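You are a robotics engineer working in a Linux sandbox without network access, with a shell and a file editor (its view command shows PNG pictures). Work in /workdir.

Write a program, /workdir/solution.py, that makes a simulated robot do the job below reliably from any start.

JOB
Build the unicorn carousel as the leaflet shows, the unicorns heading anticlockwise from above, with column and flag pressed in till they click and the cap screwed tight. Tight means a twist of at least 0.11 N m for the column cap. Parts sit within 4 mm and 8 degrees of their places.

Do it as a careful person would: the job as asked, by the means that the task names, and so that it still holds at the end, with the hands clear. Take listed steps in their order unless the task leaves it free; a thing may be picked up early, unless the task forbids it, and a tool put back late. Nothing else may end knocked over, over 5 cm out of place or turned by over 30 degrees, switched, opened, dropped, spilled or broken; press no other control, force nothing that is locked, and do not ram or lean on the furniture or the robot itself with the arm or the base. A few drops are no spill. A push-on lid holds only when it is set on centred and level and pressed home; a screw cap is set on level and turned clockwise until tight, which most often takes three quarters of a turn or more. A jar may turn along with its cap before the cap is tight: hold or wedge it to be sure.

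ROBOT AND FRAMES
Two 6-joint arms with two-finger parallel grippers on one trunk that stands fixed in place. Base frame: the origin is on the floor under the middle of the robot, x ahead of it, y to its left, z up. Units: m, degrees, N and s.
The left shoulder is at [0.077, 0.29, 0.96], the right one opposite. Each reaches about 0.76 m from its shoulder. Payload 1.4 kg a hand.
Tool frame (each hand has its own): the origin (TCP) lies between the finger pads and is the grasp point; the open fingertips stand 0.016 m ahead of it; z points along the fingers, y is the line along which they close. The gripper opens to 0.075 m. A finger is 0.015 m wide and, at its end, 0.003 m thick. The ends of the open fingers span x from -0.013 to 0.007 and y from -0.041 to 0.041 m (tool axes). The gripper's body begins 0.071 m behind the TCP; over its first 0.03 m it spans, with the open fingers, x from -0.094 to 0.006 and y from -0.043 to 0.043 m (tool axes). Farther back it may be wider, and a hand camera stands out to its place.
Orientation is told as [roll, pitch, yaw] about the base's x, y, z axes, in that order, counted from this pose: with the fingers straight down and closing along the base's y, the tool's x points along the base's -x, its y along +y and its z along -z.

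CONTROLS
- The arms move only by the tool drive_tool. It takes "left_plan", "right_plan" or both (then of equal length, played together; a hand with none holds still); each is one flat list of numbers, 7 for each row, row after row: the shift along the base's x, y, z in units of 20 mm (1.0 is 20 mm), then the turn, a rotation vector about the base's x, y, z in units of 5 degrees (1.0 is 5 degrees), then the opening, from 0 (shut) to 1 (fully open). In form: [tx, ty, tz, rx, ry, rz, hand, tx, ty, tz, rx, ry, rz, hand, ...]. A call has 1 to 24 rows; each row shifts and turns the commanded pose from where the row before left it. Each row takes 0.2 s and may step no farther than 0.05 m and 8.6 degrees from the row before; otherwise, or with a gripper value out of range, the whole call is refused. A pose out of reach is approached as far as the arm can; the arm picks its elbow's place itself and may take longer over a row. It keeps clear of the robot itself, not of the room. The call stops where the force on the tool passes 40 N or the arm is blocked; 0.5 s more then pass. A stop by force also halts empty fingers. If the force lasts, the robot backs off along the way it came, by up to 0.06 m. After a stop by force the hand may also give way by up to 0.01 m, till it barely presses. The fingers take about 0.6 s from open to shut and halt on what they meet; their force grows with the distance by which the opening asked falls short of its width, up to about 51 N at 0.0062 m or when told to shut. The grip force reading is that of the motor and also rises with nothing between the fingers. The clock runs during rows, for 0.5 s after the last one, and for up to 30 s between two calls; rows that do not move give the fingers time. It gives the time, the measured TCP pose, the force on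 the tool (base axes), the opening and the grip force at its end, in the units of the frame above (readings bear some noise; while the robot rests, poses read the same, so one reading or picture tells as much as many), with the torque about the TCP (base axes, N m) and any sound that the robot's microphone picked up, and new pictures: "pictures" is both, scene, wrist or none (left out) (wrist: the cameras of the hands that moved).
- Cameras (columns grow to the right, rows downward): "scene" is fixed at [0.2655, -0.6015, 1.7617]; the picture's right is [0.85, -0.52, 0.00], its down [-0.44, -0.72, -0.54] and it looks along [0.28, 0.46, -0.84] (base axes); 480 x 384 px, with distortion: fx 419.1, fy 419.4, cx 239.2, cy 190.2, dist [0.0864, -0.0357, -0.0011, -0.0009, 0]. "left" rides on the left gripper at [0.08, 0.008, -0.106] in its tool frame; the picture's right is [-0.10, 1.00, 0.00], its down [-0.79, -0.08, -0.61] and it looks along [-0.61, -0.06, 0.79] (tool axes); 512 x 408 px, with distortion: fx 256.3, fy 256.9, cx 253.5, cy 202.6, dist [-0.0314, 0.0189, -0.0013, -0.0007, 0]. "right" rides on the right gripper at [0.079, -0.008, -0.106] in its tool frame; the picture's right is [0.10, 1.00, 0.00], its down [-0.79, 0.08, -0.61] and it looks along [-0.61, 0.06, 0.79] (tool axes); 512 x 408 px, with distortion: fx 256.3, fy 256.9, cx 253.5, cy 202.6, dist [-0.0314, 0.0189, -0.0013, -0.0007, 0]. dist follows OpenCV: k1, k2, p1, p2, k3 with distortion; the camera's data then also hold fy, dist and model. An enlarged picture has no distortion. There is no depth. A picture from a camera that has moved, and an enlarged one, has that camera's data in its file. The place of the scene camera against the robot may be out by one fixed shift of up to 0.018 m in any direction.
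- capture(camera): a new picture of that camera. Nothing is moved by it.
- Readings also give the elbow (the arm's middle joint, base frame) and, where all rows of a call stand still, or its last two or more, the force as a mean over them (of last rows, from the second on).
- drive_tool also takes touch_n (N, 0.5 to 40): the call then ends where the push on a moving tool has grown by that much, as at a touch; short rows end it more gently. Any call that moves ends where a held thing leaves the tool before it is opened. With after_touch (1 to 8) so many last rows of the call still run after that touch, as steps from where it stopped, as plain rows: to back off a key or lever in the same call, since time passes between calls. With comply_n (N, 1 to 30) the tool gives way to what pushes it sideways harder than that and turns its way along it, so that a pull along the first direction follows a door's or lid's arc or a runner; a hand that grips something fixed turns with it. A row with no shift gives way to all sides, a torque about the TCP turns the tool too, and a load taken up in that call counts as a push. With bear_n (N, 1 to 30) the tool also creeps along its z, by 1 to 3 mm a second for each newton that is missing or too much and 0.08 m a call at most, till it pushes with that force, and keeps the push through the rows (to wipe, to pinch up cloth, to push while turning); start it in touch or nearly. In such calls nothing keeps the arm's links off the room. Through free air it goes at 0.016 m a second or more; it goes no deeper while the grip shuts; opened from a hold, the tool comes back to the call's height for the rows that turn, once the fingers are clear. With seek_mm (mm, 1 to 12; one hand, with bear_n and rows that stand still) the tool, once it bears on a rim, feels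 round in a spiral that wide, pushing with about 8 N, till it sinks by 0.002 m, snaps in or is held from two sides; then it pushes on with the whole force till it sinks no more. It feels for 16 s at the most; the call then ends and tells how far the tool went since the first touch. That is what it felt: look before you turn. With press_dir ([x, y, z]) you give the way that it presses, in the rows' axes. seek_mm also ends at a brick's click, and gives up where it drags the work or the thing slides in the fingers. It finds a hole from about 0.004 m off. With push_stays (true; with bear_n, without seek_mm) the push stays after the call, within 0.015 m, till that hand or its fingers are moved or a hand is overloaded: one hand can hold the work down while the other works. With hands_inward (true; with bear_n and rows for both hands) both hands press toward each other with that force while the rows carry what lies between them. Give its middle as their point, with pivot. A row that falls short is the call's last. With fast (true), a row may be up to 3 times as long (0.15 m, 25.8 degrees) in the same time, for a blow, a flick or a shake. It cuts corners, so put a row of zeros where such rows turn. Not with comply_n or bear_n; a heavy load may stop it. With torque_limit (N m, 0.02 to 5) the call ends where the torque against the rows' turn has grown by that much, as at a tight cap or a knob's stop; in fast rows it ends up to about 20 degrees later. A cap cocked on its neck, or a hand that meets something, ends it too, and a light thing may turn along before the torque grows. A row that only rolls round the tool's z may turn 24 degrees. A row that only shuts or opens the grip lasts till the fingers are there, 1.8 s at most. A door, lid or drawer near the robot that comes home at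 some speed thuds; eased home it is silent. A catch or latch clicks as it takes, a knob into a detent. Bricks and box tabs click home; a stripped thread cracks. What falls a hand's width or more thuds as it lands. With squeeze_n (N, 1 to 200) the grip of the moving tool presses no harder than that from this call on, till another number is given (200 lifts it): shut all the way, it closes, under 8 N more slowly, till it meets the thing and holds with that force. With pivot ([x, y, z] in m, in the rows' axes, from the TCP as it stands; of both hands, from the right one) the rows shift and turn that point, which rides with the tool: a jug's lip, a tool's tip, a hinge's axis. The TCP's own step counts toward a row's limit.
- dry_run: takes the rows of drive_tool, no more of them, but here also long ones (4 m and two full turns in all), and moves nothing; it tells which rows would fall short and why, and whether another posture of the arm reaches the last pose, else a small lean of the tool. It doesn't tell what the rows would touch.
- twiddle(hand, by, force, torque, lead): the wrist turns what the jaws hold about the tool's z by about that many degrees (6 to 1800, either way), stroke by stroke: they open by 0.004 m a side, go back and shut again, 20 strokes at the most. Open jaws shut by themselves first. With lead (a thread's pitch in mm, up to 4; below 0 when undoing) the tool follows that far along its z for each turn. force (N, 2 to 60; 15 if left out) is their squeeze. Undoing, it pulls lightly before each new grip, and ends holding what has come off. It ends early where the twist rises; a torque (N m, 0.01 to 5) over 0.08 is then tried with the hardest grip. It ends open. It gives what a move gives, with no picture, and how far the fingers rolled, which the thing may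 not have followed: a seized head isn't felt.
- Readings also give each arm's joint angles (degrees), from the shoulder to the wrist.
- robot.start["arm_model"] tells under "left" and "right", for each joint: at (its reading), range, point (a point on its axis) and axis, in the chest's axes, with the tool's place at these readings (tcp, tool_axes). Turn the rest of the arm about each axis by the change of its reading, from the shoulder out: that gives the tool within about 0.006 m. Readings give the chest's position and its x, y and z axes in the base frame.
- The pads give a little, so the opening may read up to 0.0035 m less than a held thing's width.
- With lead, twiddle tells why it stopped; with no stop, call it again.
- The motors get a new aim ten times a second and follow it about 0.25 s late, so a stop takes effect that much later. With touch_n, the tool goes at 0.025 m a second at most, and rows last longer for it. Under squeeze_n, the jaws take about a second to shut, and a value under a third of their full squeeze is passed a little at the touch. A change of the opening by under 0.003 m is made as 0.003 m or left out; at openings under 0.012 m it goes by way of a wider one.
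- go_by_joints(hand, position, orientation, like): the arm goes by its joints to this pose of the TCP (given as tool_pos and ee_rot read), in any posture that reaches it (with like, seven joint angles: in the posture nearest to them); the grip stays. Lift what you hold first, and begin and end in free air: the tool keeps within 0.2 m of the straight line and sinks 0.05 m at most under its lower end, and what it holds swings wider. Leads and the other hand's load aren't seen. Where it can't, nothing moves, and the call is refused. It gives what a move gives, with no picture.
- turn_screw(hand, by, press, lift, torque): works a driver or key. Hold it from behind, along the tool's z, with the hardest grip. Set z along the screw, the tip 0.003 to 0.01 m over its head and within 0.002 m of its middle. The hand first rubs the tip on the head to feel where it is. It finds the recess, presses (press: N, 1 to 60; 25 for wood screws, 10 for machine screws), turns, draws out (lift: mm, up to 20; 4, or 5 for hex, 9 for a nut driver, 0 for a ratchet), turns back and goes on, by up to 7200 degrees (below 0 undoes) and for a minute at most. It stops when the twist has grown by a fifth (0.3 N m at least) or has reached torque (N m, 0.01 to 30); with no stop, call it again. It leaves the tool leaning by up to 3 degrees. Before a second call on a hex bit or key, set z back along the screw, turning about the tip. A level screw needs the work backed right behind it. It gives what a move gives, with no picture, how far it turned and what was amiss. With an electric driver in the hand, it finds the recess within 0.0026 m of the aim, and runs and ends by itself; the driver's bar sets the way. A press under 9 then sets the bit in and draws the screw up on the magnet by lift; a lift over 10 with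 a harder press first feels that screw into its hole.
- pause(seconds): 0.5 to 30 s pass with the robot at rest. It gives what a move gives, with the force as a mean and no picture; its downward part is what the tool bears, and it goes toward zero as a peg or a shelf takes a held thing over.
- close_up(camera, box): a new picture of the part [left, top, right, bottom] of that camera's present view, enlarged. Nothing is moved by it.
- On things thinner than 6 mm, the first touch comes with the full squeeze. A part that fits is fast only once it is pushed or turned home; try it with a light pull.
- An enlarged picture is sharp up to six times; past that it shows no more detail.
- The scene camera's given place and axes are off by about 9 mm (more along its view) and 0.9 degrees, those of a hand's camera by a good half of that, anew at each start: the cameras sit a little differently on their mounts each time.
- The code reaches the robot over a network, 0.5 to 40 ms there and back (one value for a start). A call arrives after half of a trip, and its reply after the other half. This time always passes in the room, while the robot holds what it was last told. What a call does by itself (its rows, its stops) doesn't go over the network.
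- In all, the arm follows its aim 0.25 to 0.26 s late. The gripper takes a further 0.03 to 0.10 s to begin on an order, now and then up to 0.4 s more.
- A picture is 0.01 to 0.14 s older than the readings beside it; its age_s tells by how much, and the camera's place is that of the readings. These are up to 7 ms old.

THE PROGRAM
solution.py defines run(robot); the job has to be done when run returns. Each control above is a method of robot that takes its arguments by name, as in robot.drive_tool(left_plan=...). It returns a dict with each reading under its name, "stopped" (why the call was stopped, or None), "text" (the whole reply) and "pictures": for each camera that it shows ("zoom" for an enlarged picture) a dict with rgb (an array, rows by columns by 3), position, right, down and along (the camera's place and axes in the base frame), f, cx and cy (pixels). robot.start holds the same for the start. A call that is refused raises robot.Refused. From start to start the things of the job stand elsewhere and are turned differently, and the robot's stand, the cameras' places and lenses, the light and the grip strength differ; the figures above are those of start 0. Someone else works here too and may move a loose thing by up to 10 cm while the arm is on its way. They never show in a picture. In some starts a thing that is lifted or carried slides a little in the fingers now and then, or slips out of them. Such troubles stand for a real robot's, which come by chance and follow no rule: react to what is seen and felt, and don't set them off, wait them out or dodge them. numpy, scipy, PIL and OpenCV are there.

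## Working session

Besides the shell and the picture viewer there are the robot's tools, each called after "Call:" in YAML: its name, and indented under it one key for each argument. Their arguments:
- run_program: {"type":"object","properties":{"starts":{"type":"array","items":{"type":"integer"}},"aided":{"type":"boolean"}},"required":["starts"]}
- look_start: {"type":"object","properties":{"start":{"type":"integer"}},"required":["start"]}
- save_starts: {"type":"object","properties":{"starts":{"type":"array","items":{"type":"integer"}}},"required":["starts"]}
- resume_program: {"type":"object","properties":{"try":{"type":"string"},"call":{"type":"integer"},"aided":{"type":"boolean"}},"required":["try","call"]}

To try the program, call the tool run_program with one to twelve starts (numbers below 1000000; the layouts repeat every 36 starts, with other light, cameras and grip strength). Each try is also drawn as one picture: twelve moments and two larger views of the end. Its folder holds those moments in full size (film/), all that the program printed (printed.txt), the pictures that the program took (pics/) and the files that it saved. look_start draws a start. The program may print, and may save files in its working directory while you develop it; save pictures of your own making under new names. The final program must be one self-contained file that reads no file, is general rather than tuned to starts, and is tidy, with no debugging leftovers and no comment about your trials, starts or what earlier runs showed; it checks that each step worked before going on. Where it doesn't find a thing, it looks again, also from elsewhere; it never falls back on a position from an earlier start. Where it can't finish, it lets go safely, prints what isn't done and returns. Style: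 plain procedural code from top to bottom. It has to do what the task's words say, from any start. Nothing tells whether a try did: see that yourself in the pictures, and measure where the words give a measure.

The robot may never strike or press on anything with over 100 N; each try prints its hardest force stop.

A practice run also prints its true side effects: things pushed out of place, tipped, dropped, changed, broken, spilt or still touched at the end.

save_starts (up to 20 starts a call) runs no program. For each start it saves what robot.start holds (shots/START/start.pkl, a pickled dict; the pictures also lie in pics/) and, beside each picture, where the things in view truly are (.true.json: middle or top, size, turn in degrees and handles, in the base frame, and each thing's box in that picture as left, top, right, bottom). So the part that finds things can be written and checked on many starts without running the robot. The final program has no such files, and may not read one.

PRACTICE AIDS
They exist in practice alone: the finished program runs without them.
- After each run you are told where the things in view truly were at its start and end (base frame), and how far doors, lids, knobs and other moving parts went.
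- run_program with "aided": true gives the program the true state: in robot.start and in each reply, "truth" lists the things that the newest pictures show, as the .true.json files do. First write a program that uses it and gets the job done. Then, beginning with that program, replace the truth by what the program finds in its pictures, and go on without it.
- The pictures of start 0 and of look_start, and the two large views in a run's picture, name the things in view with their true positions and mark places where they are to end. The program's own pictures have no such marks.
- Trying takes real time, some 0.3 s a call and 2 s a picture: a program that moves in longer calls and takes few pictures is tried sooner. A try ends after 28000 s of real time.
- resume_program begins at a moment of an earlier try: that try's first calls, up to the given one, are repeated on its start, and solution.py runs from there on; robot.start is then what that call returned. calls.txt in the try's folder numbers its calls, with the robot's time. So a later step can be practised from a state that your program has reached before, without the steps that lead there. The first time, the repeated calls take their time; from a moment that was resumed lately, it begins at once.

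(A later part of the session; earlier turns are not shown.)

View /tmp/a.png

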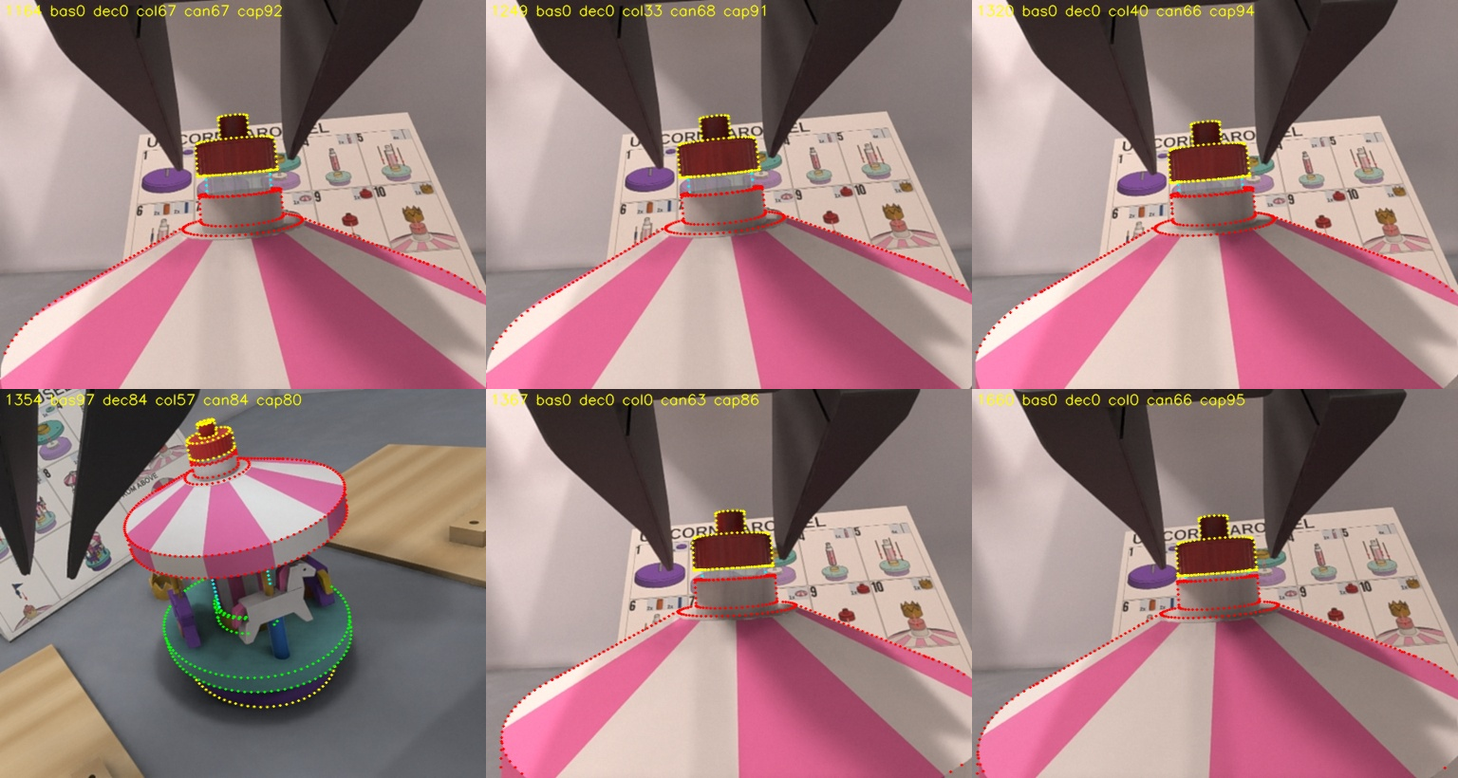

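```bash
cd /workdir; ./lg 058_start1; ls runs/058_start1 runs/058_start1/fit | tr '\n' ' '; ./lg 058_start3 'axle\|gap\|settled\|recognise' 160 | sed -n '/^\[604/,/^\[910/p' | grep -v '  poles' | cut -c1-150 | head -190
```

```text
[31|73] cal left 0 [3.3 1.2 1.4 1.4 0.6 2.  1.1 1.5 1.2] [146.09 141.49 146.48]
[54|127] cal right 0 [3.3 1.2 1.4 1.4 0.6 2.  1.1 1.5 1.2 1.6 1.3 3.7 2.7 3.1 2.7 1.7 2.7 1.9] [143.34 139.05 142.85]
[89|209] leaflet 0.35 [ 805.3 -819.   870.7]
[89|209] leaflet 0.35 [ 805.5 -819.1  870.4]
[89|209] leaflet 0.35 [ 868.2 -822.7  870.3]
[89|209] leaflet 0.39 [ 755.8 -822.7  868.6]
[89|209] leaflet 0.35 [ 868.1 -822.9  870.1]
[90|216] saved end
runs/058_start1: calls.txt end.pkl film film.png fit log.txt pics printed.txt solution.py  runs/058_start1/fit: 0010.jpg 0012.jpg 0015.jpg 0017.jpg 0020.jpg 0023.jpg 0025.jpg 0028.jpg 0031.jpg 0034.jpg 0037.jpg 0039.jpg 0042.jpg 0044.jpg 0047.jpg 0049.jpg 0052.jpg 0054.jpg 0059.jpg 0070.jpg 0078.jpg 0080.jpg 0082.jpg 0089.jpg [604|1181] look short straw [0.82 0.77] [33 22] [-0.7 -0.6  0.4][-0.99 -0.78 -0.  ]
[604|1181] ON share 0.68 colours 0.63 of 0.81 [-0.7 -0.6  0.4][-0.99 -0.78 -0.  ]
[604|1181] saved w10
[604|1181] choose long straw 0.9 0.0
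[604|1181] PUT long straw real 661
[604|1181] plan long straw right 0.9
[609|1196] take long straw right share 0.72 colours 0.93 [-0.3  1.5  0. ][ 0.46  0.22 -0.  ]
[614|1207]   width 10.4 26.6 [-0.5  0.8 -0.1][ 0.25 -1.54  0.79]
[618|1221] watch seen 1.00 1.00 across 0.91 [ 21.1 235.6 117.1]
[618|1221] right [ 13.49  28.5   92.04  57.44 -40.27  94.57]
[620|1221] look long straw [0.9  0.86] [67 43] [ 0.2 -0.9  0. ][0.33 0.17 0.02]
[620|1221] aim 0 [  0.2  -1.8 -14.8][-0.72 -0.17 -0.  ]
[627|1233] look long straw [1.   0.91] [64 44] [ 0.1 -0.  -0.2][-0.08 -0.1  -0.  ]
[627|1233] aim 1 [0.5 5.5 0.4][-0.11  0.05 -0.  ]
[631|1239] look long straw [0.97 0.93] [65 44] [-0.1  0.1  0.1][0.15 0.05 0.  ]
[631|1239] aim 2 [-0.8 -7.6 -0.5][-0.25  0.45 -0.  ]
[637|1248] look long straw [1.   0.91] [64 44] [ 0.1 -0.1 -0.1][-0.15 -0.19 -0.  ]
[637|1248] aim 3 [0.9 5.6 0.7][ 0.09  0.51 -0.  ]
[640|1251] look long straw [0.95 0.91] [65 44] [-0.1  0.1  0.1][0.18 0.08 0.  ]
[640|1251] aim 4 [-0.1  3.8 -0.3][-0.02  0.26  0.  ]
[643|1255] look long straw [0.91 0.91] [64 44] [-0.  -0.  -0.1][-0.13  0.03 -0.  ]
[644|1258] plunge -2.5 [ 0.08  0.72  0.01 -0.16  0.    0.02] [-2.5  -0.5   1.6   0.04  0.03  0.01]
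[646|1258] look long straw [0.92 0.91] [63 44] [-0.  -0.1  0. ][-0.15  0.03  0.  ]
[646|1258] engage [ 1.96  8.63 -2.58]
[649|1261] look long straw [0.98 0.91] [64 44] [-0.   0.3  0. ][0.35 0.07 0.  ]
[649|1261] aim 0 [ 1.6 -8.7 -1.9][ 0.3  -1.45  0.  ]
[654|1268] look long straw [1.   0.93] [64 44] [ 0.1 -0.2 -0.1][-0.27 -0.14 -0.  ]
[654|1268] aim 1 [0.7 5.7 0.7][ 0.15 -0.12  0.  ]
[658|1273] look long straw [0.97 0.93] [65 44] [-0.1  0.1  0.1][0.22 0.07 0.  ]
[658|1273] aim 2 [ 0.2  2.9 -0.5][-0.02 -0.06  0.  ]
[664|1283] look long straw [0.97 0.91] [64 44] [ 0.1 -0.1  0.5][-0.17 -0.08  0.  ]
[664|1283] aim 3 [-0.5 -8.2 -0.8][ 0.71 -0.12  0.  ]
[671|1294] look long straw [1.   0.91] [64 44] [0.  0.  0.2][-0.02 -0.04  0.  ]
[671|1294] aim 4 [-0.   3.5 -0.3][-0.05  0.17 -0.  ]
[674|1298] look long straw [0.98 0.91] [64 44] [ 0.  -0.1  0.2][-0.16 -0.   -0.  ]
[675|1301] plunge -0.4 [ 0.18  0.52  0.01 -0.64  0.    0.1 ] [-0.7  -1.4   1.1  -0.04  0.01  0.04]
[677|1301] look long straw [0.95 0.82] [64 45] [-0.  -0.  -0.1][-0.07 -0.01  0.  ]
[677|1301] engage [ 0.82  3.29 -0.1 ]
[680|1304] look long straw [0.95 0.91] [64 45] [-0.   0.3  0.2][0.49 0.01 0.  ]
[680|1304] aim 0 [ 1.2 -0.1 -1.3][-0.11 -0.72  0.  ]
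[684|1310] look long straw [0.94 0.95] [64 44] [ 0.  -0.2 -0.2][-0.22 -0.03 -0.  ]
[684|1310] aim 1 [-0.1  1.1 -1.2][0.28 0.18 0.  ]
[688|1316] look long straw [0.98 0.89] [64 44] [ 0.   0.2 -0.1][ 0.31  0.02 -0.  ]
[688|1316] aim 2 [0.5 5.6 0.8][-0.36 -0.28  0.  ]
[695|1327] look long straw [0.98 0.89] [64 44] [-0.  -0.   0.1][-0.04  0.02 -0.  ]
[695|1327] aim 3 [ -0.7 -11.2  -0.1][ 0.08 -0.06  0.  ]
[699|1332] look long straw [1.   0.93] [64 44] [ 0.2  0.  -0. ][-0.   -0.05  0.  ]
[699|1332] aim 4 [0.3 4.8 0.8][ 0.7 -0.2  0. ]
[703|1338] look long straw [0.97 0.89] [64 44] [-0.2  0.4  0.2][ 0.23  0.12 -0.  ]
[704|1341] plunge -1.1 [ 0.    0.48  0.   -0.5   0.    0.  ] [-2.3  -0.2   2.3  -0.08  0.06  0.01]
[706|1341] look long straw [0.92 0.91] [65 43] [-0.  -0.1  0.1][-0.06  0.06  0.  ]
[706|1341] engage [-0.8  -5.42 -0.19]
[709|1344] look long straw [0.92 0.91] [64 44] [-0.   0.1  0.1][ 0.14 -0.   -0.01]
[709|1344] aim 0 [ 1.5  0.1 -1.4][ 0.36 -0.86  0.  ]
[714|1351] look long straw [0.94 0.93] [51 44] [0.1 0.4 0. ][ 0.43 -0.1   0.  ]
[714|1351] aim 1 [-0.1  0.8 -1. ][0.08 0.13 0.  ]
[715|1355] plunge -1.1 [ 0.    0.7   0.   -0.59 -0.06  0.  ] [-2.4   0.1   2.8  -0.07 -0.01  0.05]
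[717|1355] look long straw [0.95 0.84] [64 45] [-0.1 -0.5  0. ][-0.61  0.07 -0.  ]
[717|1355] engage [ 0.44 -5.8   0.24]
[720|1358] look long straw [0.95 0.89] [64 44] [-0.   0.2 -0.1][0.28 0.06 0.01]
[720|1358] MISHAP the long straw does not go on
[731|1398] watch seen 1.00 0.95 across 0.92 [ 77.7 271.9 130.8]
[731|1398] right [ 13.73  29.53  90.87  58.48 -38.94  94.28]
[733|1398] look long straw [0.91 0.91] [65 46] [ 0.  -0.4  0.1][-0.51 -0.06  0.01]
[733|1398] aim 0 [-0.5 -0.5 -9.6][ 0.74 -0.38  0.  ]
[737|1404] look long straw [0.98 0.98] [64 47] [ 0.   0.1 -0.2][ 0.19  0.   -0.  ]
[737|1404] aim 1 [1.7 4.7 0.6][ 0.62 -0.36  0.  ]
[741|1409] look long straw [0.98 0.96] [64 46] [-0.1  0.4  0.3][0.2  0.06 0.  ]
[741|1409] aim 2 [-1.3 -5.3 -0.9][0.15 0.23 0.  ]
[746|1416] look long straw [0.91 0.98] [65 46] [-0.  -0.1  0. ][-0.17  0.   -0.  ]
[746|1416] aim 3 [1.2 4.8 0.7][ 0.67 -0.02  0.  ]
[751|1424] look long straw [0.98 0.96] [64 46] [-0.   0.1 -0.1][0.12 0.04 0.  ]
[751|1424] aim 4 [1.9 4.6 0.5][ 0.24 -0.    0.  ]
[758|1436] look long straw [0.98 0.95] [64 44] [0.  0.  0.1][ 0.04 -0.06  0.  ]
[759|1440] plunge -2.9 [ 0.    0.72  0.   -0.37  0.    0.  ] [-1.1  -0.6   0.8  -0.01  0.04 -0.02]
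[761|1440] look long straw [0.93 0.96] [59 46] [ 0.1  0.4 -0. ][ 0.62 -0.06 -0.  ]
[761|1440] engage [ 5.52 12.96 -2.39]
[764|1442] look long straw [1.   0.96] [64 45] [-0.1 -0.5  0.1][-0.68  0.15  0.01]
[764|1442] aim 0 [ 0.7 -8.9 -0. ][ 0.8  -1.23 -0.  ]
[769|1450] look long straw [0.93 0.93] [54 46] [ 0.2  0.8 -0. ][ 0.99 -0.27  0.01]
[769|1450] aim 1 [1.1 4.8 0.9][-1.1   0.36 -0.01]
[776|1461] look long straw [1.   0.91] [64 44] [-0.1 -0.4 -0. ][-0.55  0.19 -0.  ]
[776|1461] aim 2 [-2.1 -7.7  0.3][-0.51 -0.08 -0.  ]
[780|1466] look long straw [0.94 0.89] [64 44] [ 0.1 -0.2  0.6][-0.34 -0.06  0.  ]
[780|1466] aim 3 [ 1.3  4.2 -0.7][ 0.62 -0.27  0.  ]
[783|1470] look long straw [1.   0.89] [64 44] [-0.  -0.1 -0.1][-0.21  0.01 -0.  ]
[783|1470] aim 4 [ 0.7  4.2 -0.4][ 0.66 -0.06  0.  ]
[787|1475] look long straw [0.97 0.95] [65 44] [ 0.  -0.   0.1][0.02 0.01 0.  ]
[788|1479] plunge -2.6 [ 0.    0.75  0.   -0.02  0.01 -0.  ] [-3.7  -1.2   1.9  -0.05  0.04 -0.06]
[790|1479]   spin found 2 [305. 305. 277. 145.]
[790|1479] look long straw [0.95 0.98] [62 45] [0. 0. 0.][ 0.04  0.   -0.  ]
[790|1479] engage [ 2.16  6.19 -0.52]
[793|1482] look long straw [0.94 0.96] [62 46] [0.1 0.3 0.1][ 0.42 -0.17 -0.01]
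[793|1482] aim 0 [5.8 5.1 1.6][ 0.79 -1.12 -0.  ]
[798|1488] look long straw [0.92 0.96] [64 45] [-0. -0.  0.][ 0.13  0.01 -0.  ]
[798|1488] aim 1 [-2.2 -9.4  1.2][-0.12 -0.36  0.  ]
[801|1491] look long straw [0.98 0.95] [64 44] [-0.1 -0.2 -0.1][-0.47  0.21  0.  ]
[801|1491] aim 2 [2.  4.7 0.2][ 0.39 -0.79  0.  ]
[805|1497] look long straw [0.95 0.96] [65 45] [ 0.  -0.1  0.1][-0.05  0.17 -0.  ]
[805|1497] aim 3 [ -3.1 -10.4  -0.1][ 0.63 -0.16  0.  ]
[813|1510] look long straw [0.97 0.93] [64 45] [0.1 0.1 0.1][ 0.05 -0.15  0.  ]
[813|1510] aim 4 [2.1 6.1 1.6][0.75 0.04 0.  ]
[817|1516] look long straw [0.94 0.91] [49 44] [-0.1  0.8  0.1][0.61 0.14 0.01]
[818|1519] plunge -4.0 [ 0.    0.78  0.   -0.01  0.11  0.02] [-2.3   0.3   0.9   0.07  0.04  0.05]
[820|1519] look long straw [0.92 0.93] [64 43] [ 0.1 -0.3  0.1][-0.33 -0.29  0.  ]
[820|1519] engage [-4.2  -9.78 -2.95]
[823|1522] look long straw [0.95 0.95] [64 44] [-0.1 -0.2 -0. ][-0.31  0.19 -0.01]
[823|1522] aim 0 [-0.  -0.1  0.5][ 0.49 -1.54 -0.  ]
[826|1525] look long straw [0.93 0.93] [59 46] [0.3 0.9 0.1][ 1.19 -0.31  0.  ]
[826|1525] aim 1 [1.5 3.7 0.4][-0.99  0.3  -0.01]
[833|1537] look long straw [1.   0.89] [64 45] [-0.1 -0.3 -0. ][-0.37  0.19  0.  ]
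[833|1537] aim 2 [0.7 3.2 0.5][-0.35 -0.14 -0.  ]
[839|1547] look long straw [0.98 0.91] [64 44] [-0.1 -0.4 -0. ][-0.59  0.13 -0.  ]
[839|1547] aim 3 [ -3.2 -10.4   0.4][ 0.21 -0.17  0.  ]
[842|1550] look long straw [0.93 0.89] [55 46] [0.  0.8 0.5][ 0.96 -0.04 -0.01]
[842|1550] aim 4 [ 2.1  2.8 -0.3][-0.8  -0.64  0.  ]
[845|1553] look long straw [0.94 0.89] [52 45] [ 0.1  0.1 -0.1][ 0.17 -0.18 -0.  ]
[846|1557] plunge -6.1 [ 0.14  1.42  0.   -0.15  0.15  0.  ] [-3.7  -1.2   0.    0.05 -0.02  0.07]
[848|1557] look long straw [0.87 0.93] [39 46] [ 0.1 -0.3 -0.1][-0.34 -0.16  0.  ]
[848|1557] engage [-1.73 -3.78 -6.68]
[851|1560] look long straw [0.97 0.91] [64 45] [-0.2 -0.7 -0.2][-1.04  0.27  0.04]
[851|1560] MISHAP the long straw does not go on
[870|1616] choose long straw 0.9 0.0
[870|1616] plan long straw right 1.1
[873|1623] take long straw right share 0.81 colours 0.94 [1.4 0.7 0.1][0.76 0.3  0.01]
[878|1634]   width 10.6 11.2 [ 1.7  0.9 -0.4][-0.27 -0.46 -0.02]
[883|1650] watch seen 1.00 0.93 across 1.00 [-17.2 227.5 143.3]
[883|1650] right [32.92 21.48 88.25 49.1   2.6   7.99]
[885|1650] look long straw [0.87 0.88] [45 25] [ 0.2 -0.2  0.5][-0.21 -0.28 -0.  ]
[885|1650] aim 0 [-9.5  0.2 -8.3][ 0.33 -0.07  0.  ]
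[891|1660] look long straw [0.89 1.  ] [45 23] [ 0.  -0.1  0. ][-0.17  0.03  0.  ]
[891|1660] aim 1 [ 0.5  0.2 -0.2][ 0.69 -0.76  0.01]
[892|1664] plunge -4.1 [ 0.    0.94  0.    0.36 -0.    0.29] [-4.   -3.1  -0.5   0.03 -0.03  0.03]
[894|1664] look long straw [0.89 0.96] [45 23] [-0.1  0.   0.1][-0.    0.04 -0.  ]
[894|1664] engage [ 0.05 -0.42 -4.27]
[895|1668] lower 0.0 3.0 [2.6 0.9 3.4][ 0.02 -0.4   0.05] [-0.3   0.6   2.8  -0.03  0.09 -0.03]
[897|1668] look long straw [0.89 0.95] [37 22] [ 0.3  0.2 -0.4][-0.54 -0.36 -0.  ]
[897|1668] thread [0.77 1.96 2.67]
[901|1674] look long straw [0.89 0.95] [35 22] [-0.2 -0.   0.1][ 0.27 -0.21  0.  ]
[901|1674] thread [0.93 0.57 2.04]
[905|1679] look long straw [0.88 0.82] [58 34] [ 0.7 -0.7  0.2][-0.04 -0.22 -2.94]
[905|1679] ON share 0.77 colours 0.68 of 0.85 [ 0.7 -0.7  0.2][-0.04 -0.22 -2.94]
[905|1679] saved w11
[905|1679] saved s07
[905|1679] choose white unicorn 0.9 0.0
[905|1679] PUT white unicorn real 1046
[905|1679] plan white unicorn left 0.9
[910|1694] take white unicorn left share 0.66 colours 0.95 [-0.6  0.5  2.1][-0.3  -0.66 -0.29]
```

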